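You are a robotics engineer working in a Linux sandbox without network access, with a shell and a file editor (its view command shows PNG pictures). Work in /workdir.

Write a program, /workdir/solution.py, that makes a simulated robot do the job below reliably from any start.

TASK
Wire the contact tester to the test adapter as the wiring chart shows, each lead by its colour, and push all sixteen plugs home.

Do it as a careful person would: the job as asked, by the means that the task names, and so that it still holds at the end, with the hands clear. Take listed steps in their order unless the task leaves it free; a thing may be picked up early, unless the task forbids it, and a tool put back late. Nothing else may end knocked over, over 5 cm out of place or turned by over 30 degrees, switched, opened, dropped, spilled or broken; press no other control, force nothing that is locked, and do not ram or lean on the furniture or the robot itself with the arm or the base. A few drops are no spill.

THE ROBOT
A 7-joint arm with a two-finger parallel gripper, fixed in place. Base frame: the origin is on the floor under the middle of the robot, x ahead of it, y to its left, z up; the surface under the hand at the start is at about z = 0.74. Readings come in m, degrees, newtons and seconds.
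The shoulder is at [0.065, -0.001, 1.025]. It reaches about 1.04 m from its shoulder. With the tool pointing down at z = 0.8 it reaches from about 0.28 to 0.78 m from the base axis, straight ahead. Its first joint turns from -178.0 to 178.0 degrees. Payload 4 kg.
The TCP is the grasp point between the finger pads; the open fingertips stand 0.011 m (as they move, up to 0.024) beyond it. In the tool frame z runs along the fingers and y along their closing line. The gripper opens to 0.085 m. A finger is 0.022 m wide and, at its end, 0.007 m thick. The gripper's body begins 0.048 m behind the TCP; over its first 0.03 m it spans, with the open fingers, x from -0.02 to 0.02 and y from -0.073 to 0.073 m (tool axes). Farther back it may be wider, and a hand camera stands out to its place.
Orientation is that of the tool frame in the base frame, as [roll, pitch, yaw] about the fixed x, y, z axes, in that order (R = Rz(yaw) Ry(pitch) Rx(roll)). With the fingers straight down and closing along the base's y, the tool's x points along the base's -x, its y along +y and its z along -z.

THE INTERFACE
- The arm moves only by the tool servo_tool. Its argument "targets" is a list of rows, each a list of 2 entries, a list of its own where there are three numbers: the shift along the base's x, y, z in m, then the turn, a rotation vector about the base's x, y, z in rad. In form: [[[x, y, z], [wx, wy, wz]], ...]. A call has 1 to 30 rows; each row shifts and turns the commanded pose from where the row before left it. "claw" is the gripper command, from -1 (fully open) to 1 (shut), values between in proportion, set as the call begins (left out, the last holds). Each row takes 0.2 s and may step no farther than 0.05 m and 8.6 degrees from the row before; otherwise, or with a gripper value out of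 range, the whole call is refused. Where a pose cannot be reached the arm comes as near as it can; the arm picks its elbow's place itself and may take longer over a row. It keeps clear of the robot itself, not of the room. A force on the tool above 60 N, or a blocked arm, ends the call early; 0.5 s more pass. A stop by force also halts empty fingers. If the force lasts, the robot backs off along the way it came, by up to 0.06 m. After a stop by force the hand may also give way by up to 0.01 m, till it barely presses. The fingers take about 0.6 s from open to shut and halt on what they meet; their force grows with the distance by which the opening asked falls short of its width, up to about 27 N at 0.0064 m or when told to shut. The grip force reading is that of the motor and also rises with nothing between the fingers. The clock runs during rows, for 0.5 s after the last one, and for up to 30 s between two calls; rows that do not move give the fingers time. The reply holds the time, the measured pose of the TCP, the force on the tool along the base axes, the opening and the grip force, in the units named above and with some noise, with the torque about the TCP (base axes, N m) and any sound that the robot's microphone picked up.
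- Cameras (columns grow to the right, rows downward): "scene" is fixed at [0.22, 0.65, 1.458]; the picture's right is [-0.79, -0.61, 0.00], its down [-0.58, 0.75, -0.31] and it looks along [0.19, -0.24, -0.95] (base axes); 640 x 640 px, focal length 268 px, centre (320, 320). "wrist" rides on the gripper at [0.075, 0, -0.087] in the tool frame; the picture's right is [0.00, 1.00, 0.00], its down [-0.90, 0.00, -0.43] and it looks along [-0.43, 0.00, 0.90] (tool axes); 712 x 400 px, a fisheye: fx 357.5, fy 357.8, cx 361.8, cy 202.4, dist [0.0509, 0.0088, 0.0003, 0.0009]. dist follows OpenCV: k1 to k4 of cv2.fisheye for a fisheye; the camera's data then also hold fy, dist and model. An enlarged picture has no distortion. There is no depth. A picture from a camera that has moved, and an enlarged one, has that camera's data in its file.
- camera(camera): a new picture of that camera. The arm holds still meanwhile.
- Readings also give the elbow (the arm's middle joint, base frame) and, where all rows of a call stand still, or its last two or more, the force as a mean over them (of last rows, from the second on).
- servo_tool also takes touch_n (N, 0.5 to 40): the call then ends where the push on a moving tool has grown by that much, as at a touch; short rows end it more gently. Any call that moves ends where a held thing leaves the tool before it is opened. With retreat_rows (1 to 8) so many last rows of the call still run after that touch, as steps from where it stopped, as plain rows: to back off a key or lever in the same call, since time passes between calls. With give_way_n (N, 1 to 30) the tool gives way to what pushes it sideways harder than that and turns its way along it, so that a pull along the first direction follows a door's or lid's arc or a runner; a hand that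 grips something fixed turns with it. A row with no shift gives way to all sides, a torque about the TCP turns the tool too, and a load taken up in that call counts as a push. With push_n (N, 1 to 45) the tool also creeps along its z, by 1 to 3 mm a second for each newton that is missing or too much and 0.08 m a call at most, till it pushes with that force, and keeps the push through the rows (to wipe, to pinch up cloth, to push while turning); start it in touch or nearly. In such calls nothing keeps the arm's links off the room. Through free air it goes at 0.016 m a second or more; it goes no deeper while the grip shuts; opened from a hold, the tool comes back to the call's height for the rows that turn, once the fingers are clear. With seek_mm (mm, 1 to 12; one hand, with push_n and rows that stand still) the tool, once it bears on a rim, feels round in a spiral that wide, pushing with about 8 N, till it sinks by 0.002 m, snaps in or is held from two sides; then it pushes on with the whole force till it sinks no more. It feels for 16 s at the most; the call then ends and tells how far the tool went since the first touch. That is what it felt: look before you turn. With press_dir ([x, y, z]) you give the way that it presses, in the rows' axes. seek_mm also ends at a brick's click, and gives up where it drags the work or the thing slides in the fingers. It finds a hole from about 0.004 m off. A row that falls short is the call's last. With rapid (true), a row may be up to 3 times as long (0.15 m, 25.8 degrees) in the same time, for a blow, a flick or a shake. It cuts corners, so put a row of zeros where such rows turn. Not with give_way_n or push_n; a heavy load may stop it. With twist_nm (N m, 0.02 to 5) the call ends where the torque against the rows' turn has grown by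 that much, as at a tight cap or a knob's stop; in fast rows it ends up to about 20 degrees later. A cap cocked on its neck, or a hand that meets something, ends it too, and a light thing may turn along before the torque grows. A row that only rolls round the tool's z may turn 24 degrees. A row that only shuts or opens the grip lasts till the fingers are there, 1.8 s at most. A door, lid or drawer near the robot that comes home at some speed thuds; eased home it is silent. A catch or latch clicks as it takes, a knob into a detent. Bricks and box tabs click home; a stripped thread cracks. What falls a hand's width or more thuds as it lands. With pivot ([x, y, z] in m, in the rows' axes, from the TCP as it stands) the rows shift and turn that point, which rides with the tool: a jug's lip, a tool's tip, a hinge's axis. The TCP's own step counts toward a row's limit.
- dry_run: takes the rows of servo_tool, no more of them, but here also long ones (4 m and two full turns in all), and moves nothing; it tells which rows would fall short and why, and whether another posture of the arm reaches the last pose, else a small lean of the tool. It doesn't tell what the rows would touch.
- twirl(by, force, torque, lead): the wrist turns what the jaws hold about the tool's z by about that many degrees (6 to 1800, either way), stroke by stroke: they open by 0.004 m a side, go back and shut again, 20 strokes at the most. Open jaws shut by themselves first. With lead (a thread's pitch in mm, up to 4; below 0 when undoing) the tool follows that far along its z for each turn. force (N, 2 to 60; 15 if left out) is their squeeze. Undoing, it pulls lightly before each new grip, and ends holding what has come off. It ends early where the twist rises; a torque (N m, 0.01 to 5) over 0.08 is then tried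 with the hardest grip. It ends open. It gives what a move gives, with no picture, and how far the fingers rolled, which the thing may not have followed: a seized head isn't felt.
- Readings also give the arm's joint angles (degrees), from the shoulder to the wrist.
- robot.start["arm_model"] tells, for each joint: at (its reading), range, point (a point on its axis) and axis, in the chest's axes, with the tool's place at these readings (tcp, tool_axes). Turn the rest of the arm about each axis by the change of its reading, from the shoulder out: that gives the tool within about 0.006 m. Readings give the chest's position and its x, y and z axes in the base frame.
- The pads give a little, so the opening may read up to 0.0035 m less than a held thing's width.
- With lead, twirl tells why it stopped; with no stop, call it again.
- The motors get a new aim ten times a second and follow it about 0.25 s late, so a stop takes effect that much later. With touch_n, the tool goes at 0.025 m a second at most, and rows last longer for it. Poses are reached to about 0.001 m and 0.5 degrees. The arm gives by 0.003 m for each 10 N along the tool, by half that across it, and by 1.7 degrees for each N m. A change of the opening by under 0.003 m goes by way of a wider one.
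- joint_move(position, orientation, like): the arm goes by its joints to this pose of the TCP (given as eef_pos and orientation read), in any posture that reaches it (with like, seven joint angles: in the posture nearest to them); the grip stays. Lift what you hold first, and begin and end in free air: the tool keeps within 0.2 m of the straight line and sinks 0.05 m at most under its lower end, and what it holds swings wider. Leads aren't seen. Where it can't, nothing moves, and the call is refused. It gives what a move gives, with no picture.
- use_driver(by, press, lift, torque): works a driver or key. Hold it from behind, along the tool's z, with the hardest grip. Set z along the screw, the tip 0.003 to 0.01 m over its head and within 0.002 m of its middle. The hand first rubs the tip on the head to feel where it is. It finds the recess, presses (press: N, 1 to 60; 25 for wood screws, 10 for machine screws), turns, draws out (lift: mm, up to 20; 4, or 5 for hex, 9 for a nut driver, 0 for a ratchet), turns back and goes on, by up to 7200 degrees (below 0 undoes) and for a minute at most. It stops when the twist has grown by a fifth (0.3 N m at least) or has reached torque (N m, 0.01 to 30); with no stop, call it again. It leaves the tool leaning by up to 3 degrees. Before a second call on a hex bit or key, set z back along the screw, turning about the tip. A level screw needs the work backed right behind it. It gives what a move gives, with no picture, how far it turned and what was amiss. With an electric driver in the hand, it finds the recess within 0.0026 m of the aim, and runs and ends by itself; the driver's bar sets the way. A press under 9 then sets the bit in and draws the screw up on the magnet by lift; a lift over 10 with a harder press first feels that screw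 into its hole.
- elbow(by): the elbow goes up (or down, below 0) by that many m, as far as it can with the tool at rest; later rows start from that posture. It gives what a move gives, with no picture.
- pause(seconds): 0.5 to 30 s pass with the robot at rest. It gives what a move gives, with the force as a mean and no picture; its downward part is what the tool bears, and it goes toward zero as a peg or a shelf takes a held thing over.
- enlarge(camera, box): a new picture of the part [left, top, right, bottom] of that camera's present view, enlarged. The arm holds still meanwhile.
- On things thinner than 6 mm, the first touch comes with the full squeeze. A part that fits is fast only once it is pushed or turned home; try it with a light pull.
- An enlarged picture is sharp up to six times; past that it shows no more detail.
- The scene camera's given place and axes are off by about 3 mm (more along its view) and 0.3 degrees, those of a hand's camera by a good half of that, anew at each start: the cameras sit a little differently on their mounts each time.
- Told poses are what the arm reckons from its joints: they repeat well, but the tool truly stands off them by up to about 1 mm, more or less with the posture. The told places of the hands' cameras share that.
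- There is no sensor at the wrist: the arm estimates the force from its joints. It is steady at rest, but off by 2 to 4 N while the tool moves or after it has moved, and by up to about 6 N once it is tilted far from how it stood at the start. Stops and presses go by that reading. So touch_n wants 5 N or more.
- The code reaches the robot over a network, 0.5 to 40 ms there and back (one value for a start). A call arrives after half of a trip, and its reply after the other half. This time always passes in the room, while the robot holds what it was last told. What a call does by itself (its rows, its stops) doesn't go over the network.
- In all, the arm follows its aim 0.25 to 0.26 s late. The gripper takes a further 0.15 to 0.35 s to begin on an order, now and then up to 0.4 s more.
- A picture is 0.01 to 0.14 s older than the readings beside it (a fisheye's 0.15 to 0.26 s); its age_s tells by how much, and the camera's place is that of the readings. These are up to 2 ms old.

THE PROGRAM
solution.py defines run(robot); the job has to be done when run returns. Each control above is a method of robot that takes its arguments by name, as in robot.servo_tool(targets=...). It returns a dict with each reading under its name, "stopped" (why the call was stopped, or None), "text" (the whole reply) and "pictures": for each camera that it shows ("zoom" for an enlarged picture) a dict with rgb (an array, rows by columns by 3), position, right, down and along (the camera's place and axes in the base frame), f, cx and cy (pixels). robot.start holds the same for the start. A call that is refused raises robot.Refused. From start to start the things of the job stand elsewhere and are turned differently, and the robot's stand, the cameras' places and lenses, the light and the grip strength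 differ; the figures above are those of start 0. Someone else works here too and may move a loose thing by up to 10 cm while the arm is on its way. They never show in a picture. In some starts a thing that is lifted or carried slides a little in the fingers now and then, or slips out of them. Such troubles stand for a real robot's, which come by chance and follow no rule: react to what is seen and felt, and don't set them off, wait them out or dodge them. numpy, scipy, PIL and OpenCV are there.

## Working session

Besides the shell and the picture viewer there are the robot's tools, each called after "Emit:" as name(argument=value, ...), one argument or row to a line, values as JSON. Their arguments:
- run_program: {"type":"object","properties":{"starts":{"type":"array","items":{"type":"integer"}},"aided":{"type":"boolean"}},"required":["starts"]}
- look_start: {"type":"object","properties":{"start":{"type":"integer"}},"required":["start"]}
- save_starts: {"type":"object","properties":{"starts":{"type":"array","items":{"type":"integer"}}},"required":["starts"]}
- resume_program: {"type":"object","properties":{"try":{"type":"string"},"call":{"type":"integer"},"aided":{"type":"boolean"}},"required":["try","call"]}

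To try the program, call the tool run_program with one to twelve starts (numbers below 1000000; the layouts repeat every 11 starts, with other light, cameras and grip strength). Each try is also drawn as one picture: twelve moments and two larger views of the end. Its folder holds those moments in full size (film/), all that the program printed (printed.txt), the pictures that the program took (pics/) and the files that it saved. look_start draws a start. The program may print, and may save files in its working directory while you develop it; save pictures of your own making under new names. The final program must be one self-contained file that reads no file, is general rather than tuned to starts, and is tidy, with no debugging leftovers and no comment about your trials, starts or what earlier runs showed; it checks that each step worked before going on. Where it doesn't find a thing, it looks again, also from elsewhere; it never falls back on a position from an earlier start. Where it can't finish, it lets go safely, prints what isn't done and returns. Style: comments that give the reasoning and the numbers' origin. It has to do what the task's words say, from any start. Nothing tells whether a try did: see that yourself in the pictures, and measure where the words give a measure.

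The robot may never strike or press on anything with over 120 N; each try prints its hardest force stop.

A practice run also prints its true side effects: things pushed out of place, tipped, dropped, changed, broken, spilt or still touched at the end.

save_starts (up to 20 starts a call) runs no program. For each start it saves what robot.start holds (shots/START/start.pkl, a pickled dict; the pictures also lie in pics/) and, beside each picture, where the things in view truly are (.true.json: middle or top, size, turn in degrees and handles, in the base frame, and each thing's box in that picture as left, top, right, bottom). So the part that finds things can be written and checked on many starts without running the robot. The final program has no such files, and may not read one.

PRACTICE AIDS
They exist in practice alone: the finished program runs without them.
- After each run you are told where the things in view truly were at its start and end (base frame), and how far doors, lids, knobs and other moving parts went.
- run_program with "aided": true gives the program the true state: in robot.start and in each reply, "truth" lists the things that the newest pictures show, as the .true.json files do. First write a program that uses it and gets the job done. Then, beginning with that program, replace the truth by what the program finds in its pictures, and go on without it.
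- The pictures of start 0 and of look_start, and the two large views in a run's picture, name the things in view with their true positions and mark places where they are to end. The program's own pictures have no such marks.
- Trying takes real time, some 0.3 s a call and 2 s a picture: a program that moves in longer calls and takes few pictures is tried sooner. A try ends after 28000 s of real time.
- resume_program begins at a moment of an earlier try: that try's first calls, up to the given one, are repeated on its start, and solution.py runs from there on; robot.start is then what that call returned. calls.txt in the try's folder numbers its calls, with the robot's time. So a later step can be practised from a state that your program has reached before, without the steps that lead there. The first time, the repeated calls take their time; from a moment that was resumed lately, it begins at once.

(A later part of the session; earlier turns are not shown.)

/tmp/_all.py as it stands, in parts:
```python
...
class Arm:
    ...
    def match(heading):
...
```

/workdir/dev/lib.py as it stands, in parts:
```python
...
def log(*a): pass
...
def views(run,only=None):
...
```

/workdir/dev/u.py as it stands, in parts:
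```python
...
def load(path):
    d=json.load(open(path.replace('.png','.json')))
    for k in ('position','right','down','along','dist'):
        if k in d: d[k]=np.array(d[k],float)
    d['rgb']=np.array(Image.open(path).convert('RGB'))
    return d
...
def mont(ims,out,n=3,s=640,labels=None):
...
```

```bash
cd /workdir; cut -c1-260 runs/010_start0/log.txt | tail -n +8
```

```text
[9 13/14] survey [ 0.45 -0.01  0.  ] 0.0 75.0 -0.8606
[14 20/19] red C [Plug([444.3 -58.8   6.5] h-167 up0 s0.92), Plug([443.5 -16.2   6.5] h-178 up0 s0.91)]
[14 20/19]   grasp Plug([444.3 -58.8   6.5] h-167 up0 s0.92) pitch 90 skew 0 lean 0 lift 0.0 ease 0.962 cost 4.7427
[14 20/19]   grasp Plug([443.5 -16.2   6.5] h-178 up0 s0.91) pitch 75 skew 0 lean 0 lift 0.0 ease 0.9651 cost 4.2364
[14 20/19]   grasp Plug([443.5 -16.2   6.5] h-178 up0 s0.91) pitch 75 skew 0 lean 0 lift 0.0 ease 0.9651 cost 4.2364
[18 28/24]   close Plug([443.2 -15.7   6.5] h-178 up0 s0.88) 0.897
[18 28/24]   grasp Plug([443.2 -15.7   6.5] h-178 up0 s0.88) pitch 75 skew 0 lean 0 lift 0.0 ease 0.9672 cost 4.2323
[21 33/26]   gripped 0.013 [ 0.0001  0.0002 -0.0007] [0.4563 1.3376 1.5   ] [ -1.   57.9 -18.9  71.3   4.3  61.5 124. ]
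[21 33/26]   rest Plug([415.   -0.    6.5] h170 up0 s0.00) 1.0 0.5626 1.9539
[26 40/33]   caged [-0.0028  0.004  -0.0068] 38.8738 0.3363
[28 42/34]   gripped 0.013 [0.0003 0.0012 0.    ] [ 1.7825 -0.236   1.37  ] [-13.1  85.6 -31.   37.6 -15.5  96.8 127.4]
[30 43/37]   held [-7.6 -0.4 26.3] 32.3919 0.6889 moved [-0.  -0.4  3.7] 2.2918
[30 43/37]   stance C -145.0 0.9557 -0.3226
[36 51/48]   held [-6.7 -0.4 24.9] 34.9129 0.7471 moved [ 2.1  0.  -2.1] 2.521
[36 51/48]   ring None
[38 54/51]   peck 0 0 [-0.4851  0.2435  0.    ] [-0.9094  0.1222 -2.1938] [-0.6338 -1.0622  0.2   ]
[41 57/54]   peck 1 0 [0.9851 0.5707 0.    ] [-1.9453 -0.571  -6.4536] [-0.7867  3.6043  1.6   ]
[42 59/57]   push [ -0.4037   0.7113 -22.0825] [ 2.1066  5.9449 -6.1   ] snap True 0.013
[47 65/61] RESULT red C home
[47 65/61] survey [ 0.45 -0.01  0.  ] 150.0 75.0 0.2199
[51 70/66] red 1 [Plug([414.7 -70.6   6.5] h-71 up0 s0.94)]
[51 70/66]   grasp Plug([414.7 -70.6   6.5] h-71 up0 s0.94) pitch 90 skew 0 lean 0 lift 0.0 ease 1.0 cost 4.6667
[51 70/66]   grasp Plug([414.7 -70.6   6.5] h-71 up0 s0.94) pitch 90 skew 0 lean 0 lift 0.0 ease 1.0 cost 4.6667
[57 82/72]   close Plug([414.7 -70.8   6.5] h-71 up0 s0.92) 0.9006
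[57 82/72]   grasp Plug([414.7 -70.8   6.5] h-71 up0 s0.92) pitch 90 skew 0 lean 0 lift 0.0 ease 1.0 cost 4.6667
[60 86/74]   gripped 0.0133 [ 0.0003 -0.0012  0.0029] [0.3726 0.8565 0.66  ] [  31.7   46.4   26.8   98.2  -28.4   42.4 -106.8]
[60 86/74]   rest Plug([520.  -90.    6.5] h-50 up0 s0.00) 1.0 0.711 3.3909
[65 94/82]   caged [ 0.0004 -0.0002  0.0006] 24.9246 0.4743
[67 96/84]   gripped 0.0133 [-0.0001 -0.0015  0.0019] [-2.4187  3.0134  0.91  ] [  48.5   82.3   48.8   58.2    2.6   81.  -118. ]
[69 97/86]   held [-10.8  -0.1  22.6] 29.497 0.566 moved [-1.9 -0.1  0.8] 0.0
[69 97/86]   stance 1 -25.0 1.0 -0.2119
[69 97/86]   via [0.284 0.07  0.2  ] 1.0
[72 104/93]   via [0.142 0.07  0.2  ] 1.0
[77 109/104]   held [-12.8  -0.7  25.6] 33.6223 0.6658 moved [ 0.  -0.6  1.8] 4.1253
[77 109/104]   ring None
[79 112/107]   peck 0 0 [ 0.7069 -1.7822  0.    ] [-0.5481  0.1089 -2.3679] [ 0.6394 -1.2005  7.3   ]
[82 115/111]   peck 1 0 [ 1.2164 -2.3504  0.    ] [ 2.7387 -1.3018 -2.1789] [ 0.8527 -1.6949  2.    ]
[85 118/115]   peck -1 0 [-0.0018 -0.2072  0.    ] [-3.6721  0.528  -7.3455] [0.6334 1.2037 3.8   ]
[86 121/119]   push [ -5.0001   1.5798 -20.1688] [-1.7013  1.6928  3.    ] snap True 0.0133
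[91 126/126] RESULT red 1 home
[91 126/126] survey [-0.13 -0.01  0.  ] 40.0 75.0 0.3087
[95 132/132] blue 2 [Plug([-86.9  61.8   6.5] h10 up0 s0.89), Plug([-80.3  22.5   6.5] h10 up0 s0.88)]
[95 132/132]   grasp Plug([-86.9  61.8   6.5] h10 up0 s0.89) pitch 75 skew 0 lean 0 lift 0.0 ease 1.0 cost 4.1667
[95 132/132]   grasp Plug([-80.3  22.5   6.5] h10 up0 s0.88) pitch 30 skew 0 lean 0 lift 0.0 ease 0.1914 cost 1.6171
[95 132/132]   grasp Plug([-80.3  22.5   6.5] h10 up0 s0.88) pitch 30 skew 0 lean 0 lift 0.0 ease 0.1914 cost 1.6171
[97 136/135]   close Plug([-80.8  22.2   6.5] h9 up0 s0.87) 0.8829
[97 136/135]   grasp Plug([-80.8  22.2   6.5] h9 up0 s0.87) pitch 30 skew 0 lean 0 lift 0.0 ease 0.1303 cost 1.7395
[100 140/137]   gripped 0.013 [ 0.0021 -0.0005 -0.0003] [-1.0916  3.9359  0.    ] [  95.7   87.5   12.1   26.5   34.1  105.8 -129.8]
[102 141/140]   held [-9.8 -0.5 18.1] 28.2503 0.588 moved [-2.9 -0.5 -1.5] -1.1459
[102 141/140]   stance 2 -25.0 1.0 -0.2944
[107 148/151]   held [-11.7  -0.4  20.7] 33.5216 0.654 moved [0.7 0.1 1. ] 5.2712
[107 148/151]   ring [ 1.9077 -1.8782  0.    ]
[109 150/154]   peck 0 0 [1.8999 0.0796 0.    ] [ 0.9668 -0.7333 -1.7938] [ 2.0578 -2.8941  1.    ]
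[112 153/157]   peck 1 0 [1.0243 0.0972 0.    ] [ 2.3382 -0.3395 -1.654 ] [ 1.7686 -0.3492  2.    ]
[115 156/160]   peck -1 0 [ 0.4567 -0.3818  0.    ] [-1.3551  1.2558 -1.8704] [2.827  0.5727 3.    ]
[118 159/164]   peck 0 1 [-1.4378  0.0966  0.    ] [-1.3173 -2.903  -1.7098] [2.4722 1.0668 2.9   ]
[121 163/168]   peck 0 -1 [-0.3757 -0.1007  0.    ] [ 0.736   3.0336 -1.5957] [-0.2835  0.2821  2.1   ]
[124 166/172]   peck 2 0 [ 0.2711 -0.3447  0.    ] [ 4.9539 -2.9809 -1.7571] [2.2627 0.0056 2.8   ]
[127 169/176]   peck -2 0 [0.253  0.5875 0.    ] [-4.7454  2.4018 -6.9204] [ 1.9816 -0.7022  3.6   ]
[128 171/179]   push [ -5.2828   2.5667 -18.5822] [0.4197 1.8395 2.5   ] snap True 0.013
[133 176/183] RESULT blue 2 home
[133 176/183] survey [-0.13 -0.01  0.  ] 40.0 75.0 0.3284
[137 182/188] blue F [Plug([-75.   70.8   6.5] h97 up0 s0.91)]
[137 182/189]   grasp Plug([-75.   70.8   6.5] h97 up0 s0.91) pitch 75 skew 0 lean 0 lift 0.0 ease 0.9501 cost 4.2664
[137 182/189]   grasp Plug([-75.   70.8   6.5] h97 up0 s0.91) pitch 75 skew 0 lean 0 lift 0.0 ease 0.9501 cost 4.2664
[140 186/192]   close Plug([-75.3  70.8   6.5] h97 up0 s0.91) 0.933
[140 186/192]   grasp Plug([-75.3  70.8   6.5] h97 up0 s0.91) pitch 75 skew 0 lean 0 lift 0.0 ease 0.9513 cost 4.2641
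[143 191/195]   gripped 0.0133 [ 0.0011  0.0001 -0.0009] [-0.7481 -0.5675  0.69  ] [ 61.7  51.1 -15.2  86.8  31.6  32.2 -43.5]
[143 191/195]   rest Plug([-75.   60.    6.5] h50 up0 s0.00) 1.0 0.5313 4.1371
[148 199/205]   caged [0.0038 0.0001 0.0071] 10.6903 0.1309
[150 201/207]   gripped 0.0137 [ 0.0008  0.0001 -0.0008] [0.1359 2.2207 0.06  ] [ 116.2   71.7   35.3   84.1   39.5   44.  -129.3]
[152 202/210]   held [-5.8  0.1 23.9] 46.3998 0.1815 moved [ 7.8  0.1 -2.8] 16.5012
[152 202/210]   stance F -50.0 1.0 -0.4451
[152 202/210]   via [0.042 0.07  0.2  ] 1.0
[156 212/223]   via [0.142 0.07  0.2  ] 1.0
[161 217/234]   held [-7.5  0.6 26.7] 48.6916 0.2672 moved [-0.8  0.5  1.8] 2.2918
[161 217/234]   ring None
[163 220/237]   peck 0 0 [ 2.046  -1.6913  0.    ] [-0.1202  1.3727 -5.7515] [ 4.1763 -1.7574  8.3   ]
[164 223/240]   push [ -0.6332   1.9496 -21.4614] [ 4.2472 -1.828   1.4   ]  True 0.0133
[169 227/245] RESULT blue F NOT HOME
[169 227/245] survey [-0.13 -0.01  0.  ] 180.0 75.0 0.2332
[176 240/253] green 4 [Plug([-108.8 -159.8    6.5] h14 up0 s0.92), Plug([-118.4 -121.     6.5] h13 up0 s0.90), Plug([-108.9 -101.6  106. ] h0 up-37 s0.50)]
[176 240/253]   grasp Plug([-108.8 -159.8    6.5] h14 up0 s0.92) pitch 30 skew 0 lean 0 lift 0.0 ease 0.2198 cost 2.2604
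[176 240/253]   grasp Plug([-118.4 -121.     6.5] h13 up0 s0.90) pitch 30 skew 0 lean 0 lift 0.0 ease 0.4054 cost 1.1892
[176 240/254]   grasp Plug([-108.9 -101.6  106. ] h0 up-37 s0.50) pitch 30 skew 0 lean -20 lift 0.0 ease 1.0 cost 0.0
[176 240/254]   grasp Plug([-108.9 -101.6  106. ] h0 up-37 s0.50) pitch 30 skew 0 lean -20 lift 0.0 ease 1.0 cost 0.0
[180 248/258]   close Plug([-109.4 -100.1  109.5] h6 up-26 s0.40) 0.2996
[180 248/258] TROUBLE the plug is no longer where it was seen
[182 250/259] survey [-0.13 -0.01  0.  ] 40.0 75.0 0.2329
[186 255/264] green 4 [Plug([-107.5 -161.3    6.5] h13 up0 s0.87), Plug([-116.8 -122.2    6.5] h13 up0 s0.86)]
[186 255/264]   grasp Plug([-107.5 -161.3    6.5] h13 up0 s0.87) pitch 30 skew 0 lean 0 lift 0.0 ease 0.209 cost 1.5821
[186 255/264]   grasp Plug([-116.8 -122.2    6.5] h13 up0 s0.86) pitch 30 skew 0 lean 0 lift 0.0 ease 0.3951 cost 1.2099
[186 255/264]   grasp Plug([-116.8 -122.2    6.5] h13 up0 s0.86) pitch 30 skew 0 lean 0 lift 0.0 ease 0.3951 cost 1.2099
[188 259/267]   close Plug([-116.8 -122.2    6.5] h13 up0 s0.89) 0.9474
[188 259/267]   grasp Plug([-116.8 -122.2    6.5] h13 up0 s0.89) pitch 30 skew 0 lean 0 lift 0.0 ease 0.3951 cost 1.2099
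[191 264/270]   gripped 0.013 [-0.0012  0.0005 -0.0009] [0.2952 3.5575 2.08  ] [ 116.6   77.9   25.6   56.1   15.9   93.4 -137.6]
[193 265/272]   held [-9.1 -0.3 21.9] 31.7211 0.5702 moved [-2.3 -0.3 -1.1] 2.521
[193 265/272]   stance 4 -40.0 1.0 -0.4812
[200 277/289]   held [-9.3 -0.4 22. ] 33.3253 0.7106 moved [ 0.5 -0.1 -0.4] 1.6043
[200 277/289]   ring None
[202 279/293]   peck 0 0 [0.2114 0.0685 0.    ] [-1.6573  0.0836 -6.983 ] [ 1.6314 -2.0466  3.8   ]
[203 282/295]   push [ -3.5663   1.7899 -21.007 ] [ 1.145  -5.5126 27.3   ] snap False 0.013
[208 286/300] RESULT green 4 home
[208 286/300] survey [-0.13 -0.01  0.  ] 40.0 75.0 0.3196
[212 292/305] green H [Plug([ -67.5 -158.2    6.5] h-112 up0 s0.92)]
[212 292/305]   grasp Plug([ -67.5 -158.2    6.5] h-112 up0 s0.92) pitch 75 skew 0 lean 0 lift 0.0 ease 0.6246 cost 4.9175
[212 292/305]   grasp Plug([ -67.5 -158.2    6.5] h-112 up0 s0.92) pitch 75 skew 0 lean 0 lift 0.0 ease 0.6246 cost 4.9175
[218 304/311]   close Plug([ -67.8 -157.9    6.5] h-112 up0 s0.86) 0.798
[218 304/311]   grasp Plug([ -67.8 -157.9    6.5] h-112 up0 s0.86) pitch 75 skew 0 lean 0 lift 0.0 ease 0.6257 cost 5.6153
[221 308/313]   gripped 0.0133 [-0.0005  0.0004 -0.0009] [-0.1739  1.6966  1.42  ] [ 63.2  44.6 -12.1 103.   -5.2  43.3 134.7]
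[221 308/314]   rest Plug([-180.  -105.     6.5] h-130 up0 s0.00) 1.0 0.6315 3.703
[226 316/323]   caged [-0.0011 -0.0025 -0.0087] 14.1793 0.2848
[228 318/325]   gripped 0.0133 [ 0.      0.0007 -0.0017] [0.1659 1.5419 4.75  ] [ 50.   77.5 -24.   59.5 -25.4  82.4 133.5]
[230 319/328]   held [-9.1 -0.2 23.1] 27.1081 0.5678 moved [-5.2 -0.2  2.4] -2.2918
[230 319/328]   stance H -60.0 1.0 -0.0539
[230 319/328]   via [0.126 0.07  0.2  ] 1.0
[234 331/341]   via [0.226 0.07  0.2  ] 1.0
[239 336/350]   held [-9.4 -0.6 23.4] 28.9415 0.6908 moved [ 0.7 -0.4 -0.2] 1.8335
[239 336/350]   ring [ 0.4037 -1.7943  0.    ]
[241 340/353]   peck 0 0 [-1.1077 -0.2607  0.    ] [ 0.3395  0.1215 -3.1065] [ 2.3357 -0.9135  2.1   ]
[244 343/357]   peck 1 0 [-0.4969  0.0621  0.    ] [ 0.6001 -1.9088 -3.0045] [1.2012 0.3565 1.6   ]
[247 346/360]   peck -1 0 [ 0.8995 -0.1387  0.    ] [-2.3425  3.1437 -3.6041] [ 0.917   0.9215 -1.5   ]
[248 348/363]   push [ -3.3297   5.8271 -20.7852] [-2.7582  0.2053 24.2   ] snap False 0.013
[253 354/367] RESULT green H home
[253 354/368] survey [ 0.163 -0.033  0.05 ] 0.0 75.0 -0.5434
```

View /workdir/runs/010_start0/film.png

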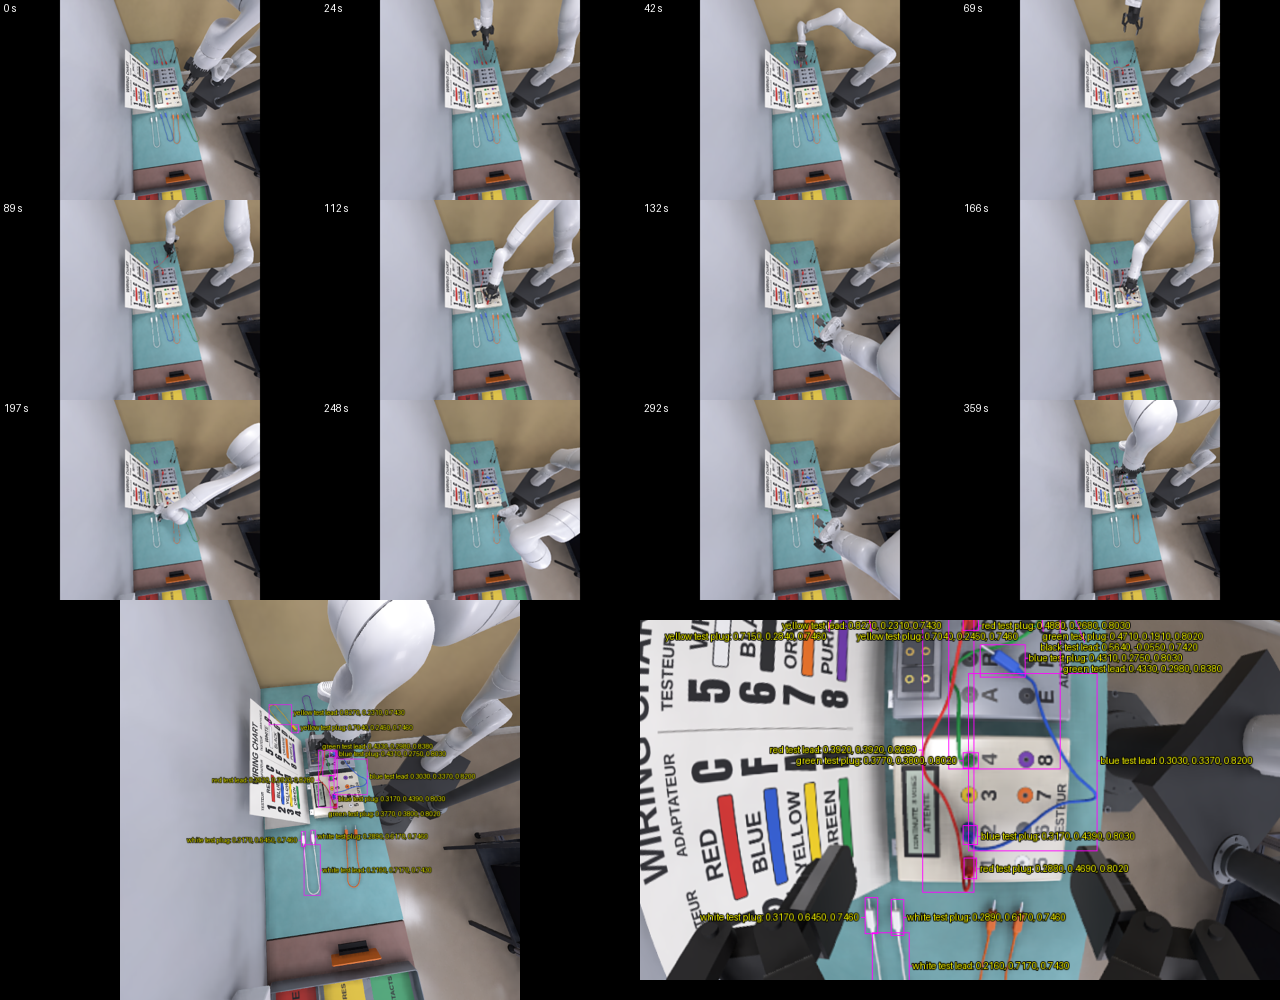

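```bash
cd /workdir/dev && cat > sh.py <<'EOF'
"python3 sh.py run cols size n1 n2 ... | keyword(s) from the log"
from lib import *
import re
run=sys.argv[1];cols=int(sys.argv[2]);size=int(sys.argv[3]);keys=sys.argv[4:]
ims=[];L=[]
for run in run.split(','):
    d=glob.glob('/workdir/runs/*'+run)[0]
    ns={}
    for k in keys:
        if k.isdigit(): ns[int(k)]=''
        elif re.fullmatch(r'\d+-\d+',k):
            a,b=map(int,k.split('-'));ns.update({n:'' for n in range(a,b+1)})
        else:
            for l in open(d+'/log.txt'):
                m=re.match(r'\[(\d+) \S+\s+(.*)',l)
                if m and re.search(k,m[2]): ns[int(m[1])]=m[2][:40]
    V=views(run,set(ns))
    for n,v in V.items(): ims.append(v.rgb);L.append('%s %d %s'%(run.split('start')[-1],n,ns[n]))
mont(ims,'../pics/a.png',cols,size,L);print(len(ims))
EOF
python3 sh.py 010_start0 4 400 caged held
```

```text
16
```

View /workdir/pics/a.png

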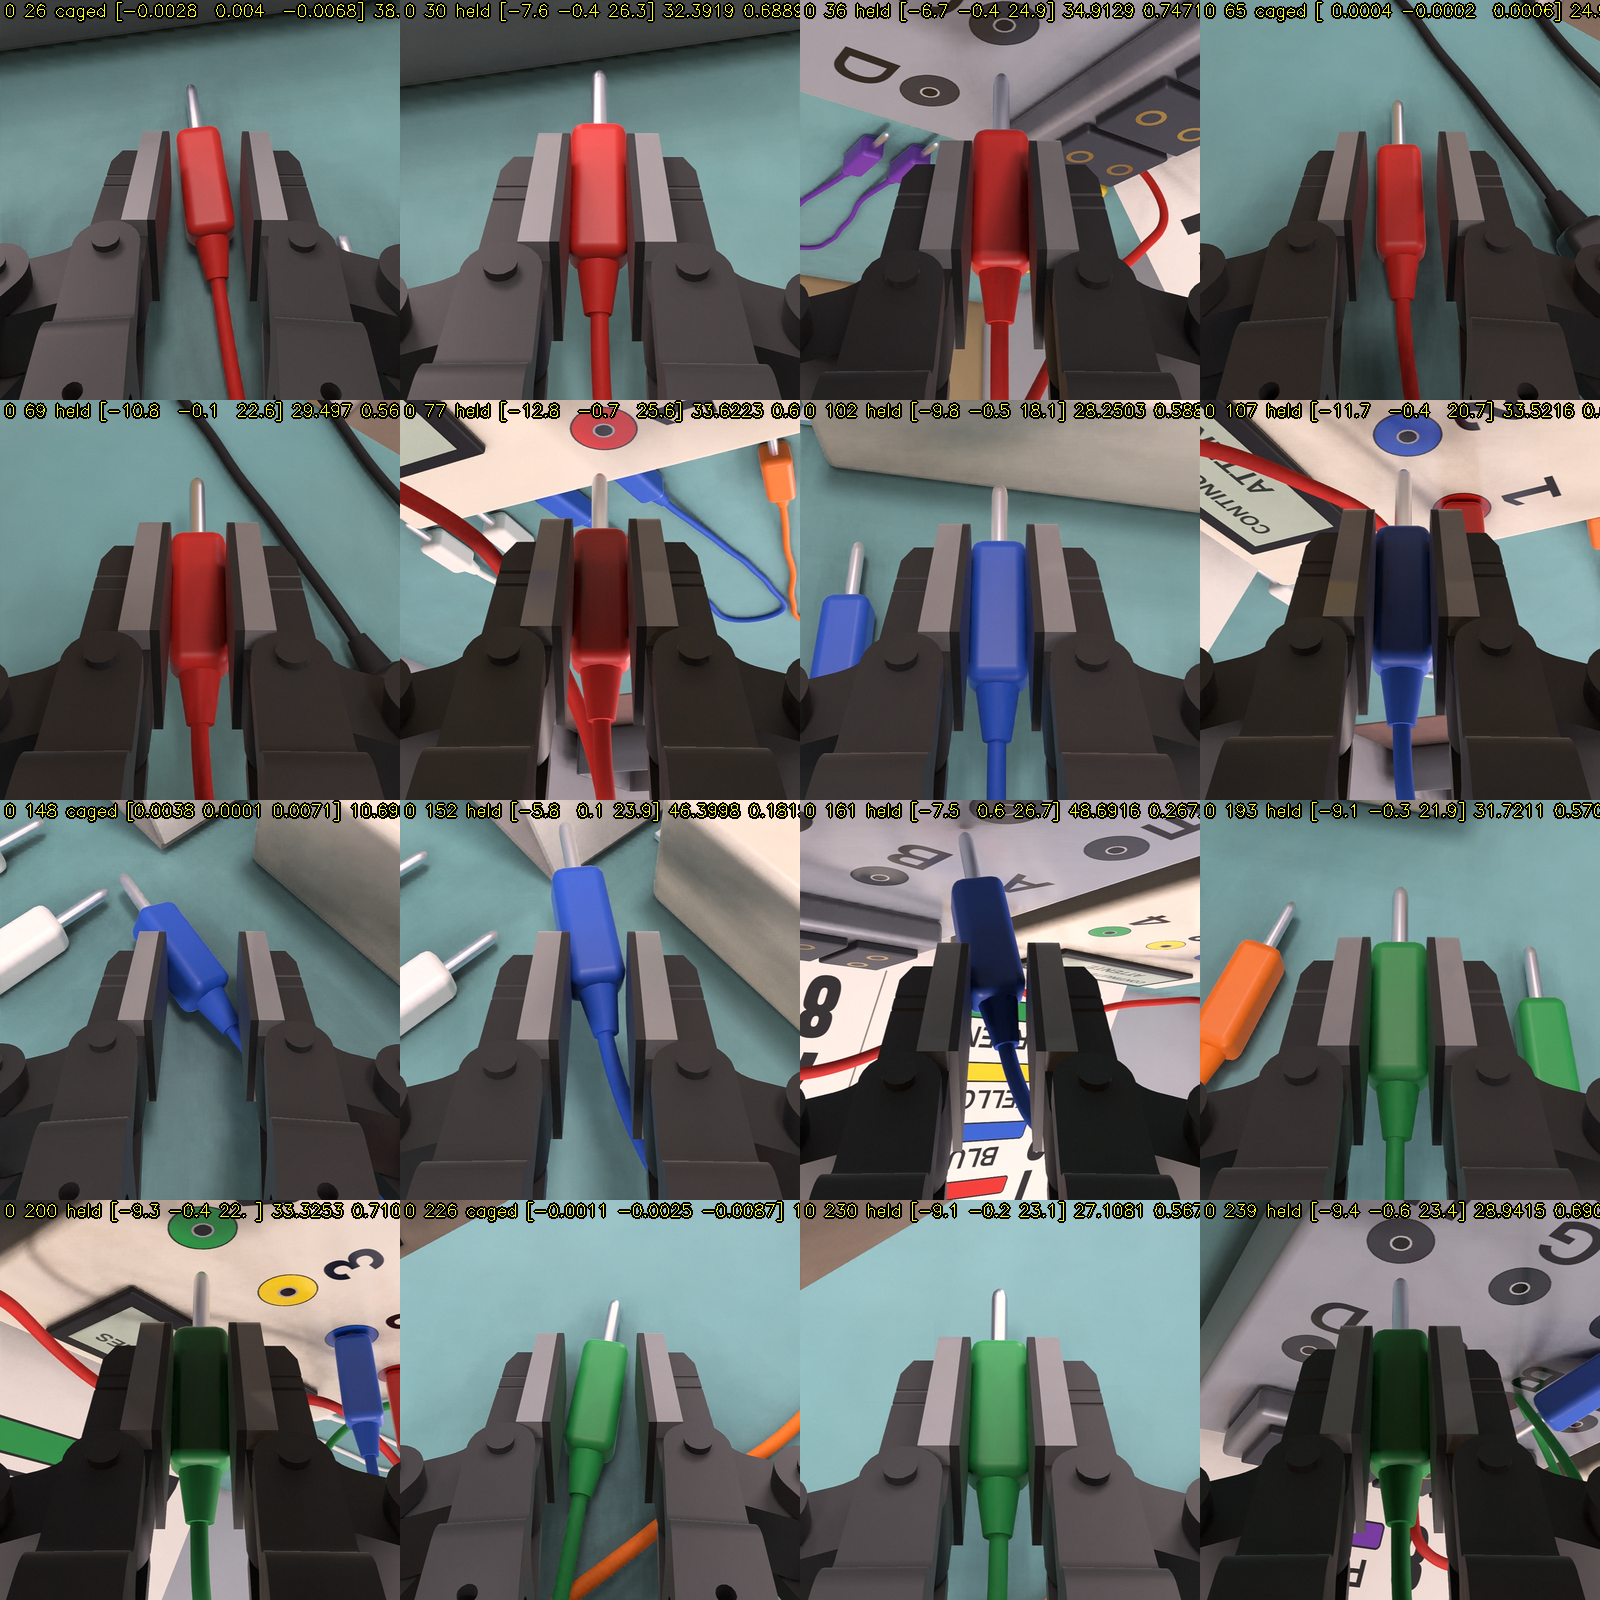

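```bash
cd /workdir; for s in 3 17; do echo == $s; grep -v "grasp\|survey\|via\|stance\|offs\|close" runs/010_start$s/log.txt | cut -c1-170; done; cd dev; python3 -c "
from lib import *
V=views('010_start0')
v=list(V.values())[-1]
for t in v.d['truth'][:4]: print(t)
"
```

```text
== 3
[0 0/0] wall 11:29:11
[6 10/11] fingers [ 0.0745 -0.001  -0.0871] [ 0.0754 -0.     -0.0895] 0.6911
[6 10/11] calib 41 0.1159 [0.2536 0.4314 0.7404] -45.1014 [ 0.169  -0.4416  0.2843]
[11 16/16] red C [Plug([425.4 -54.6   6.5] h179 up0 s0.93), Plug([436.6 -15.5   6.5] h172 up0 s0.93)]
[18 30/23]   gripped 0.0127 [ 0.0007  0.0003 -0.0003] [2.4107 0.3225 2.03  ] [-12.2  74.8  -8.3  54.1 -23.3  96.9 147.9]
[20 31/26]   held [-5.6 -0.4 23.7] 35.7875 0.7266 moved [ 0.4 -0.4  1.1] 0.6875
[27 43/43]   held [-6.1 -0.3 24. ] 38.0794 0.721 moved [ 0.6  0.1 -0.4] 2.2918
[27 43/43]   ring None
[29 45/46]   peck 0 0 [0.3086 0.5389 0.    ] [-1.5848  0.8421 -6.4324] [-0.7774 -0.2135  5.3   ]
[30 48/50]   push [ -1.8663   2.1775 -17.8243] [-0.6358 -0.3547  4.    ] snap True 0.0127
[35 53/54] RESULT red C home
[39 58/59] red 1 [Plug([405.2   2.2  18.3] h50 up-27 s0.80), Plug([295.2   2.2  90.9] h9 up46 s0.59)]
[44 66/64]   gripped 0.0181 [ 0.0012 -0.0009 -0.001 ] [ 1.7267 -0.7748  1.03  ] [17.  54.   3.7 74.6 -5.6 65.6 -6.5]
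[50 73/70] red 1 [Plug([407.5   0.1  16.3] h48 up-29 s0.81), Plug([291.7  -0.8  84.9] h0 up46 s0.53)]
[55 81/76]   gripped 0.0181 [ 0.0013 -0.001  -0.0011] [0.9329 0.2845 1.03  ] [17.7 53.   5.8 76.6 -7.5 63.6 -6.3]
[61 87/81] red 1 [Plug([409.9  -2.1  17.7] h46 up-30 s0.84), Plug([295.5   1.9  91.9] h9 up46 s0.57)]
[67 101/90]   gripped 0.0181 [ 0.0011 -0.0005 -0.0015] [ 1.0187 -0.2669  0.56  ] [-10.3  61.4 -49.9  81.2  43.2  67.1 -46.4]
[74 109/96] red 1 [Plug([411.9  -4.7  17.2] h45 up-31 s0.84), Plug([292.1  -1.2  84.9] h0 up46 s0.53)]
[77 114/100] ROUTE tight -0.2792
[80 121/105]   gripped 0.0181 [ 0.0013 -0.001  -0.0017] [-0.2739 -1.0541  0.15  ] [  10.    41.6  -18.2  124.5  119.4   26.5 -138.9]
[87 129/111] red 1 [Plug([413.9  -7.2  16.8] h41 up-30 s0.85), Plug([291.9  -0.8  85.4] h0 up46 s0.53)]
[93 143/120]   gripped 0.0177 [ 0.0013 -0.001  -0.0015] [ 0.5953 -0.7768  0.27  ] [ 31.2  39.8   9.8 125.9 -33.9 -15.    5.2]
[95 144/121] RESULT red 1 GAVE UP
[103 155/129] blue 2 [Plug([-85.6  18.1  11.7] h7 up13 s0.89), Plug([-90.4  58.1   6.5] h8 up0 s0.85)]
[103 155/129] ROUTE tight -0.0629
[109 165/135]   gripped 0.0131 [ 0.0021 -0.0016 -0.0013] [ 0.7585 -1.0522 -1.31  ] [  95.8   88.1    7.2   25.3   37.2  108.7 -132.3]
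[111 166/137]   held [-9.  -0.3 18.8] 32.274 0.6365 moved [-1.  -0.3 -1.5] 2.9794
[118 178/157]   held [-9.8 -0.3 19.7] 32.9615 0.6987 moved [-0.5  0.   0.7] 0.6875
[118 178/157]   ring None
[120 180/160]   peck 0 0 [ 1.1247 -2.0426  0.    ] [-0.8168  0.9191 -7.2061] [-0.7792  0.7764  2.7   ]
[121 183/164]   push [ -0.9594   1.3145 -18.3055] [1.1299 0.8505 1.5   ] snap True 0.0127
[126 188/171] RESULT blue 2 home
[131 194/177] blue F [Plug([-71.8   6.8  14.6] h112 up-25 s0.88), Plug([29.2 -3.7 90.2] h-164 up45 s0.57)]
[136 203/184]   gripped 0.0131 [ 0.0015 -0.0009  0.0002] [-0.692  -0.5386  0.53  ] [ 78.6  55.3  12.6  73.2 -11.4  69.3   5.9]
[136 203/184]   rest Plug([-75.   45.    6.5] h50 up0 s0.00) 1.0 0.2242 5.9109
[142 213/196]   caged [-0.0003 -0.0036 -0.0071] 6.8637 0.2247
[144 215/198]   gripped 0.0 [ 0.0001  0.0003 -0.0003] [ 0.8914 -0.2388 -0.51  ] [138.1  85.7  66.5  93.4 -16.   37.6 -90.3]
[151 224/205] blue F [Plug([-62.2  71.3   6.5] h102 up0 s0.87), Plug([  36.5 -120.6 -291.9] h6 up-80 s0.41)]
[154 232/209] STOP stopped in row 9: the force on the tool passed its limit at 60 N (the readings are from after the stop); the commanded pose is now the measured one
[154 234/209] SHORT [ 0.0206 -0.1403  0.0527] [ 0.0206 -0.1403  0.0527] [ 95.4  42.6 -16.2 136.2  83.8  51.6  13.5] [ 0.4318 -4.2419  0.8   ] time_s: 233.7
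eef_pos: [0.1687, 0.3178, 0.7931]
orientation: [-170.2, 39.5, -152.5]
contact_force: [-2.7, -3.3, 0.8]
moment: [0.27, 0.03, 0.03]
gripper_width: 0.0521
finger_force: 0.1
joint angles: [95.4, 42.6, -16.2, 136.2, 83.8, 51.6, 13.5]
elbow: [0.0391, 0.2829, 1.3359]
joints allow a turn about
[154 234/209] TROUBLE the arm didn't get there (stopped in row 9: the force on the tool passed its limit at 60 N (the readings are from after the stop); the commanded pos
[160 240/216] blue F [Plug([-63.6  70.4  12.2] h107 up21 s0.86), Plug([28.3 -3.6 91.2] h-164 up44 s0.57)]
[163 246/219] TROUBLE the plug is no longer where it was seen
[169 252/225] blue F [Plug([-63.1  71.7   6.5] h102 up0 s0.80), Plug([27.4 -3.7 92.2] h-164 up44 s0.58)]
[171 256/228] TROUBLE the plug is no longer where it was seen
[177 263/234] blue F [Plug([-62.6  72.    6.5] h102 up0 s0.83), Plug([28.7 -3.4 90.2] h-164 up44 s0.58)]
[179 266/237] TROUBLE the plug is no longer where it was seen
[181 268/238] RESULT blue F GAVE UP
[185 273/243] green 4 [Plug([ -82.5 -131.9    6.5] h6 up0 s0.89), Plug([-86.8 -92.2   6.5] h6 up0 s0.88)]
[193 288/251]   gripped 0.0131 [-0.0003  0.0023  0.0008] [ 0.9295 -1.7873 -2.04  ] [ 107.2   73.7    7.6   61.5   26.1   95.4 -151. ]
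[195 289/254]   held [-9.2 -0.4 21.6] 33.0483 0.6571 moved [-0.9 -0.4 -1.5] 2.7502
[200 296/265]   held [-9.6 -0.2 22.1] 33.9651 0.7026 moved [0.1 0.1 0.2] 0.9167
[200 296/265]   ring None
[202 299/268]   peck 0 0 [-0.9652  2.2886  0.    ] [-2.3661  1.2688 -5.303 ] [-2.6189  1.4803  3.2   ]
[203 301/270]   push [ -3.1273   1.8936 -18.0476] [-1.3464  1.624   0.6   ] snap True 0.0127
[208 306/275] RESULT green 4 home
[212 311/280] green H [Plug([ -62.4 -132.2   12. ] h-104 up-13 s0.90)]
[221 328/289]   gripped 0.0137 [ 0.0003 -0.001  -0.0004] [ 1.5086 -1.4186  0.19  ] [ 67.   38.3 -21.4 117.8  28.4  28.8 101.2]
[221 328/289]   rest Plug([-165.  -105.     6.5] h-130 up0 s0.00) 1.0 0.342 3.6116
[227 337/300]   caged [-0.0033 -0.0029 -0.0086] 21.0676 0.2555
[229 339/303]   gripped 0.0131 [ 0.0001 -0.0005  0.0001] [1.8582 0.8306 1.19  ] [ 38.2  79.5 -45.9  74.8  -4.4  68.9 122.4]
[231 340/306]   held [-6.8 -0.3 18.5] 23.6827 0.6259 moved [-3.4 -0.3 -1.4] -6.4171
[239 356/329]   held [-10.5  -0.3  24.2] 27.808 0.6524 moved [-1.6 -0.   4.7] 4.1253
[239 356/329]   ring None
[241 358/333]   peck 0 0 [-0.8316 -0.9241  0.    ] [ 0.9144 -0.7091 -3.1163] [ 1.4157 -0.846   1.7   ]
[244 361/336]   peck 1 0 [-0.8443  0.3002  0.    ] [ 2.3398 -2.4716 -3.244 ] [ 1.4878 -1.6237  2.4   ]
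[247 365/340]   peck -1 0 [-1.1542  0.1029  0.    ] [-2.1375  2.4571 -3.4444] [-0.2818 -0.5662  2.    ]
[250 368/344]   peck 0 1 [-0.1164 -0.3655  0.    ] [-1.8393 -1.8247 -3.1444] [ 0.6373 -0.4938  1.9   ]
[253 371/348]   peck 0 -1 [-0.6939  0.9756  0.    ] [ 2.5331  1.9055 -2.8757] [ 0.7096 -1.413   0.1   ]
[256 374/351]   peck 2 0 [ 0.4316 -0.6302  0.    ] [ 2.1084 -4.8969 -3.2517] [ 1.2042 -1.2     2.2   ]
[259 378/355]   peck -2 0 [0.1721 0.5243 0.    ] [-4.3336  4.9459 -7.1357] [-1.6265  0.0678  1.7   ]
[260 380/358]   push [ -4.6472   5.3312 -20.2444] [-1.061   0.2103  0.5   ] snap True 0.0127
[265 385/364] RESULT green H home
== 17
[0 0/0] wall 11:29:10
[9 18/15] fingers [ 0.0746 -0.0009 -0.0873] [ 0.0742  0.0006 -0.0864] 0.6575
[9 18/15] calib 41 0.1224 [0.465  0.4335 0.7409] -44.9891 [ 0.0201 -0.5927  0.2839]
[13 22/20] red C [Plug([463.3 -21.7   6.5] h-160 up0 s0.93), Plug([478.2 -55.6   6.5] h-153 up0 s0.92), Plug([453.9 -36.6 110.5] h-155 up-9 s0.42)]
[16 30/24] TROUBLE the plug is no longer where it was seen
[23 40/31] red C [Plug([478.3 -55.6   6.5] h-153 up0 s0.93), Plug([463.6 -21.8   6.5] h-160 up0 s0.93)]
[29 52/38]   gripped 0.0133 [ 0.0014 -0.0013  0.002 ] [ 0.3323 -0.2476  0.05  ] [  7.9  64.   -7.   53.1  18.9  51.9 135.8]
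[29 52/38]   rest Plug([400.  -30.    6.5] h130 up0 s0.00) 0.3489 1.0 6.1799
[34 61/51]   caged [-0.006   0.0102 -0.0046] 9.9903 0.2075
[36 63/53]   gripped 0.0133 [ 0.0017 -0.0009  0.0031] [0.1557 0.8344 2.66  ] [-24.9  82.5 -33.9  48.4 -27.2  67.5 114.9]
[38 64/56]   held [-8.   0.1 23.9] 25.3163 0.2377 moved [-1.9  0.1  0.3] -4.5837
[44 72/69]   held [-9.6  0.6 23.9] 29.6708 0.2421 moved [ 0.6  0.5 -1.1] 4.3545
[44 72/69]   ring None
[46 75/72]   peck 0 0 [2.277 0.86  0.   ] [ 2.9135  1.2135 12.6694] [-0.9193 -0.4948  1.3   ]
[49 79/76]   peck 1 0 [ 3.1915 -0.1211  0.    ] [-2.597   1.8005 11.922 ] [-1.1316 -1.2726  2.1   ]
[52 82/80]   peck -1 0 [1.5602 3.0829 0.    ] [ 3.9276  4.9245 10.9894] [-0.9193 -0.0705 -1.2   ]
[55 85/84]   peck 0 1 [ 1.1238 -0.2787  0.    ] [-1.3941  2.2091  7.3855] [-0.1415 -0.2828 -0.4   ]
[58 88/88]   peck 0 -1 [-2.0182  0.8735  0.    ] [3.0898 0.1564 6.0142] [-1.0609 -1.0605 -0.6   ]
[61 92/91]   peck 2 0 [0.5202 1.0873 0.    ] [-4.6241 -2.3616  5.7986] [-0.7779 -0.3534  0.7   ]
[64 95/94]   peck -2 0 [-0.4075 -0.4325  0.    ] [6.9862 5.2985 3.9031] [-0.4952 -1.202   0.8   ]
[65 96/95] TROUBLE the pin didn't find its socket
[73 107/105] red C [Plug([372.3 -72.2   6.5] h-90 up0 s0.93), Plug([367.3  61.   56.5] h-89 up0 s0.44)]
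[77 114/109] TROUBLE the plug is no longer where it was seen
[84 122/115] red C [Plug([271.   -4.5  56.5] h159 up0 s0.93), Plug([372.3 -72.4   6.5] h-90 up0 s0.93), Plug([362.7  44.7  56.5] h-97 up0 s0.46), Plug([361.3  83.8  30.8]
[91 135/123]   gripped 0.0129 [-0.0011  0.0004 -0.0007] [ 1.2442 -1.372   1.16  ] [ -5.3  85.1 -22.   24.9 -31.5  98.1 116.4]
[93 136/126]   held [-6.9 -0.5 21.7] 30.9169 0.6294 moved [ 0.1 -0.5  1. ] 0.9167
[98 142/136]   held [-7.2 -0.4 22.2] 32.9796 0.6452 moved [ 0.6  0.1 -0.1] 2.0626
[98 142/136]   ring None
[100 145/140]   peck 0 0 [-0.7658  0.0218  0.    ] [-1.3178 -0.1182 -6.9956] [-3.6773 -1.8378  2.8   ]
[101 147/143]   push [  0.1286   1.4137 -19.2454] [-4.1026 -7.3531 20.7   ] snap False 0.0133
[106 152/147] RESULT red C home
[112 162/154] red 1 [Plug([373.6 -74.9   6.5] h-87 up0 s0.93)]
[112 162/155] RESULT red 1 NOT FOUND
[117 170/161] blue 2 [Plug([-79.7  54.1   6.5] h-3 up0 s0.87), Plug([-82.4  14.4   6.5] h-4 up0 s0.87)]
[124 184/169]   gripped 0.0129 [-0.0016 -0.0001 -0.0009] [ 0.2262 -0.4102 -1.14  ] [  67.5   61.4   13.4   59.9    2.8   64.2 -110.4]
[124 184/170]   rest Plug([-150.    15.     6.5] h20 up0 s0.00) 1.0 0.858 2.6409
[129 191/180]   caged [-0.0074 -0.0043  0.0081] 52.0555 0.1707
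[131 193/183]   gripped 0.0024 [-0.0017  0.0002 -0.0005] [-2.2839  0.3328 -1.42  ] [  95.5   82.    31.    45.1   25.    79.7 -119.1]
[137 200/190] blue 2 [Plug([-82.2  52.9   6.5] h4 up0 s0.90), Plug([-114.4   23.6    6.5] h19 up0 s0.88)]
[142 208/195]   gripped 0.0129 [-0.0014  0.0007 -0.0002] [-0.9263  0.0355 -1.03  ] [  92.7   80.2   29.2   49.4   27.9   76.3 -120.3]
[144 209/198]   held [-8.  -0.3 23. ] 33.0794 0.6052 moved [-0.8 -0.3 -0.6] 2.9794
[149 216/209]   held [-7.7 -0.4 22.8] 32.6211 0.6916 moved [ 0.1 -0.1 -0.1] -0.4584
[149 216/209]   ring None
[151 219/212]   peck 0 0 [-1.3143  0.2415  0.    ] [-1.1836 -0.0802 -7.1486] [-1.5559 -1.4139  3.    ]
[152 221/215]   push [ -2.6302   1.926  -21.7489] [-0.9204 -5.8688 21.    ] snap False 0.0133
[157 226/223] RESULT blue 2 home
[161 232/228] blue F [Plug([-56.6  64.9   6.5] h91 up0 s0.89)]
[163 235/231] ROUTE tight -0.5601
[166 240/234]   gripped 0.0129 [-0.0014  0.0007 -0.0003] [-2.2698 -0.1339  0.51  ] [  89.8   64.7   26.7   91.6   73.5   30.2 -142.3]
[168 241/237]   held [-5.  -0.4 25.9] 37.9606 0.626 moved [ 2.5 -0.4  2.9] 3.2086
[176 254/256]   held [-4.6 -0.3 25.4] 36.8146 0.7664 moved [-0.1  0.1 -0. ] -1.1459
[176 254/256]   ring None
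[178 257/259]   peck 0 0 [-1.4589  0.7908  0.    ] [-0.7917 -0.4907 -6.5009] [-1.6975 -2.5453  4.3   ]
[179 259/262]   push [ -1.0872   1.8324 -22.6573] [-3.3245 -5.8684 20.2   ] snap False 0.0129
[184 264/266] RESULT blue F home
[189 271/271] green 4 [Plug([ -84.5 -149.8    6.5] h19 up0 s0.91), Plug([ -98.1 -112.4    6.5] h19 up0 s0.91)]
[194 280/277]   gripped 0.0133 [-0.0015  0.0002 -0.0006] [-2.0576  0.4459 -1.6   ] [  93.2   67.     5.7   82.6   49.5   72.9 -149.3]
[196 281/279]   held [-7.6 -0.2 23.2] 32.6502 0.5892 moved [-0.9 -0.2 -0.2] 2.7502
[202 289/292]   held [-8.4 -0.4 24.9] 33.5669 0.5708 moved [-0.4 -0.2  1.3] 0.9167
[202 289/292]   ring None
[204 292/296]   peck 0 0 [-1.3319  0.1967  0.    ] [-1.9215  1.2349 -6.5363] [-2.3335 -0.0703  2.8   ]
[205 294/299]   push [ -2.7228   3.6637 -19.7047] [-1.3446 -5.5859 22.8   ] snap False 0.0133
[210 299/305] RESULT green 4 home
[215 306/311] green H [Plug([ -48.1 -156.8    6.5] h-101 up0 s0.91)]
[220 315/317]   gripped 0.0133 [-0.0005  0.0005 -0.0002] [ 1.3219 -2.1286 -0.77  ] [ 35.4  51.6 -25.8  90.5  17.4  56.6 -32.8]
[220 315/317]   rest Plug([-180.  -120.     6.5] h-140 up0 s0.00) 1.0 0.6398 3.82
[227 324/326] green H [Plug([-176.6 -119.5    6.5] h-145 up0 s0.91)]
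[235 341/335]   gripped 0.0129 [-0.0008  0.0003 -0.0006] [ 3.2383 -1.1744  0.17  ] [ 35.9  73.2 -16.5  60.9 -27.1  83.3 136.8]
[237 342/338]   held [-5.9 -0.2 21.3] 30.7746 0.57 moved [-1.8 -0.2  1.5] -4.1253
[248 361/362]   held [-6.5 -0.2 22.1] 31.6913 0.7048 moved [-0.1 -0.   0.6] 0.9167
[248 361/362]   ring None
[250 364/365]   peck 0 0 [-0.2557 -0.0986  0.    ] [-1.4181  1.0025 -7.2442] [-2.7581 -2.0501  4.1   ]
[251 366/368]   push [ -1.4706   3.5141 -19.4338] [-3.537  -7.6361 23.6   ] snap False 0.0133
[256 371/372] RESULT green H home
{'name': 'red test lead', 'centre': [0.392, 0.392, 0.828], 'corners': [[0.489, 0.268, 0.831], [0.489, 0.268, 0.831], [0.284, 0.48, 0.841], [0.283, 0.479, 0.845]], 'top_z': 0.854}
{'name': 'red test plug', 'centre': [0.288, 0.469, 0.802], 'size': [0.013, 0.013, 0.06], 'yaw': -160.0, 'tilt': 0, 'foot_top_z': [0.772, 0.832]}
{'name': 'red test plug', 'centre': [0.488, 0.268, 0.803], 'size': [0.013, 0.013, 0.06], 'yaw': -10.0, 'tilt': 0, 'foot_top_z': [0.773, 0.833]}
{'name': 'blue test lead', 'centre': [0.303, 0.337, 0.82], 'corners': [[0.406, 0.268, 0.793], [0.318, 0.439, 0.831], [0.245, 0.313, 0.799], [0.249, 0.305, 0.818]], 'top_z': 0.856}
```

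```bash
cd /workdir; grep -n "^\[1\(4[4-9]\|5[0-9]\) " runs/010_start3/log.txt | cut -c1-220; sed -n 143,158p runs/010_start3/calls.txt | cut -c1-900; ls runs/010_start3; python3 - <<'EOF'
import pickle
s=pickle.load(open('/workdir/shots/3/start.pkl','rb'))
print(s['arm_model']); print(s.keys())
EOF
```

```text
96:[144 215/198]   gripped 0.0 [ 0.0001  0.0003 -0.0003] [ 0.8914 -0.2388 -0.51  ] [138.1  85.7  66.5  93.4 -16.   37.6 -90.3]
97:[144 215/198] TROUBLE the fingers didn't close on the plug's body alone
98:[146 217/200] survey [-0.13 -0.01  0.  ] 0.0 80.0 -0.1397
99:[151 224/205] blue F [Plug([-62.2  71.3   6.5] h102 up0 s0.87), Plug([  36.5 -120.6 -291.9] h6 up-80 s0.41)]
100:[151 224/205]   grasp Plug([-62.2  71.3   6.5] h102 up0 s0.87) pitch 75 skew -40 lean 0 lift 0.0 ease 0.7084 cost 9.6881
101:[151 224/205]   grasp Plug([  36.5 -120.6 -291.9] h6 up-80 s0.41) pitch 35 skew 0 lean 120 lift 0.0 ease 1.0 cost 1.0
102:[151 224/205]   grasp Plug([  36.5 -120.6 -291.9] h6 up-80 s0.41) pitch 35 skew 0 lean 120 lift 0.0 ease 1.0 cost 1.0
103:[154 232/209] STOP stopped in row 9: the force on the tool passed its limit at 60 N (the readings are from after the stop); the commanded pose is now the measured one
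104:[154 234/209] SHORT [ 0.0206 -0.1403  0.0527] [ 0.0206 -0.1403  0.0527] [ 95.4  42.6 -16.2 136.2  83.8  51.6  13.5] [ 0.4318 -4.2419  0.8   ] time_s: 233.7
114:[154 234/209] TROUBLE the arm didn't get there (stopped in row 9: the force on the tool passed its limit at 60 N (the readings are from after the stop); the commanded pose is now the measured one)
115:[156 236/210] survey [-0.13 -0.01  0.  ] 180.0 75.0 -0.4046
143 213.9 s servo_tool
144 215.0 s servo_tool
145 216.2 s servo_tool
146 216.9 s servo_tool
147 220.2 s servo_tool
148 222.3 s elbow
149 222.3 s enlarge
150 223.9 s servo_tool
151 223.9 s enlarge
152 228.2 s servo_tool
153 231.5 s servo_tool
154 233.7 s servo_tool
155 234.8 s servo_tool
156 235.5 s servo_tool
157 239.0 s servo_tool
158 239.0 s enlarge
calls.txt
film
film.png
log.txt
pics
printed.txt
solution.py
views.pkl
{'at': [55.07, 21.18, -0.14, 78.02, 0.0, 80.85, 124.77], 'range': [[-175.0, 175.0], [-126.0, 126.0], [-175.0, 175.0], [2.0, 145.0], [-175.0, 175.0], [-117.0, 117.0], [-175.0, 175.0]], 'point': [[0.06, 0.0, -0.1284], [0.0644, -0.0031, 0.0], [0.1132, 0.0556, 0.1962], [0.1515, 0.1216, 0.3923], [0.2636, 0.2942, 0.359], [0.3232, 0.3801, 0.3421], [0.3228, 0.3802, 0.1746]], 'axis': [[0.0, 0.0, 1.0], [-0.8198, 0.5726, 0.0], [-0.2069, -0.2962, -0.9324], [-0.8211, 0.5708, 0.0009], [-0.5633, -0.8106, 0.16], [-0.8211, 0.5707, 0.0008], [0.0012, 0.0003, 1.0]], 'slides': [False, False, False, False, False, False, False], 'tcp': [0.3226, 0.3801, 0.0326], 'tool_axes': [[-1.0, 0.0006, 0.0012], [0.0006, 1.0, -0.0003], [-0.0012, -0.0003, -1.0]]}
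dict_keys(['stopped', 'text', 'time_s', 'eef_pos', 'orientation', 'contact_force', 'moment', 'gripper_width', 'finger_force', 'joint angles', 'elbow', 'chest position', 'chest axes', 'pictures', 'arm_model'])
```

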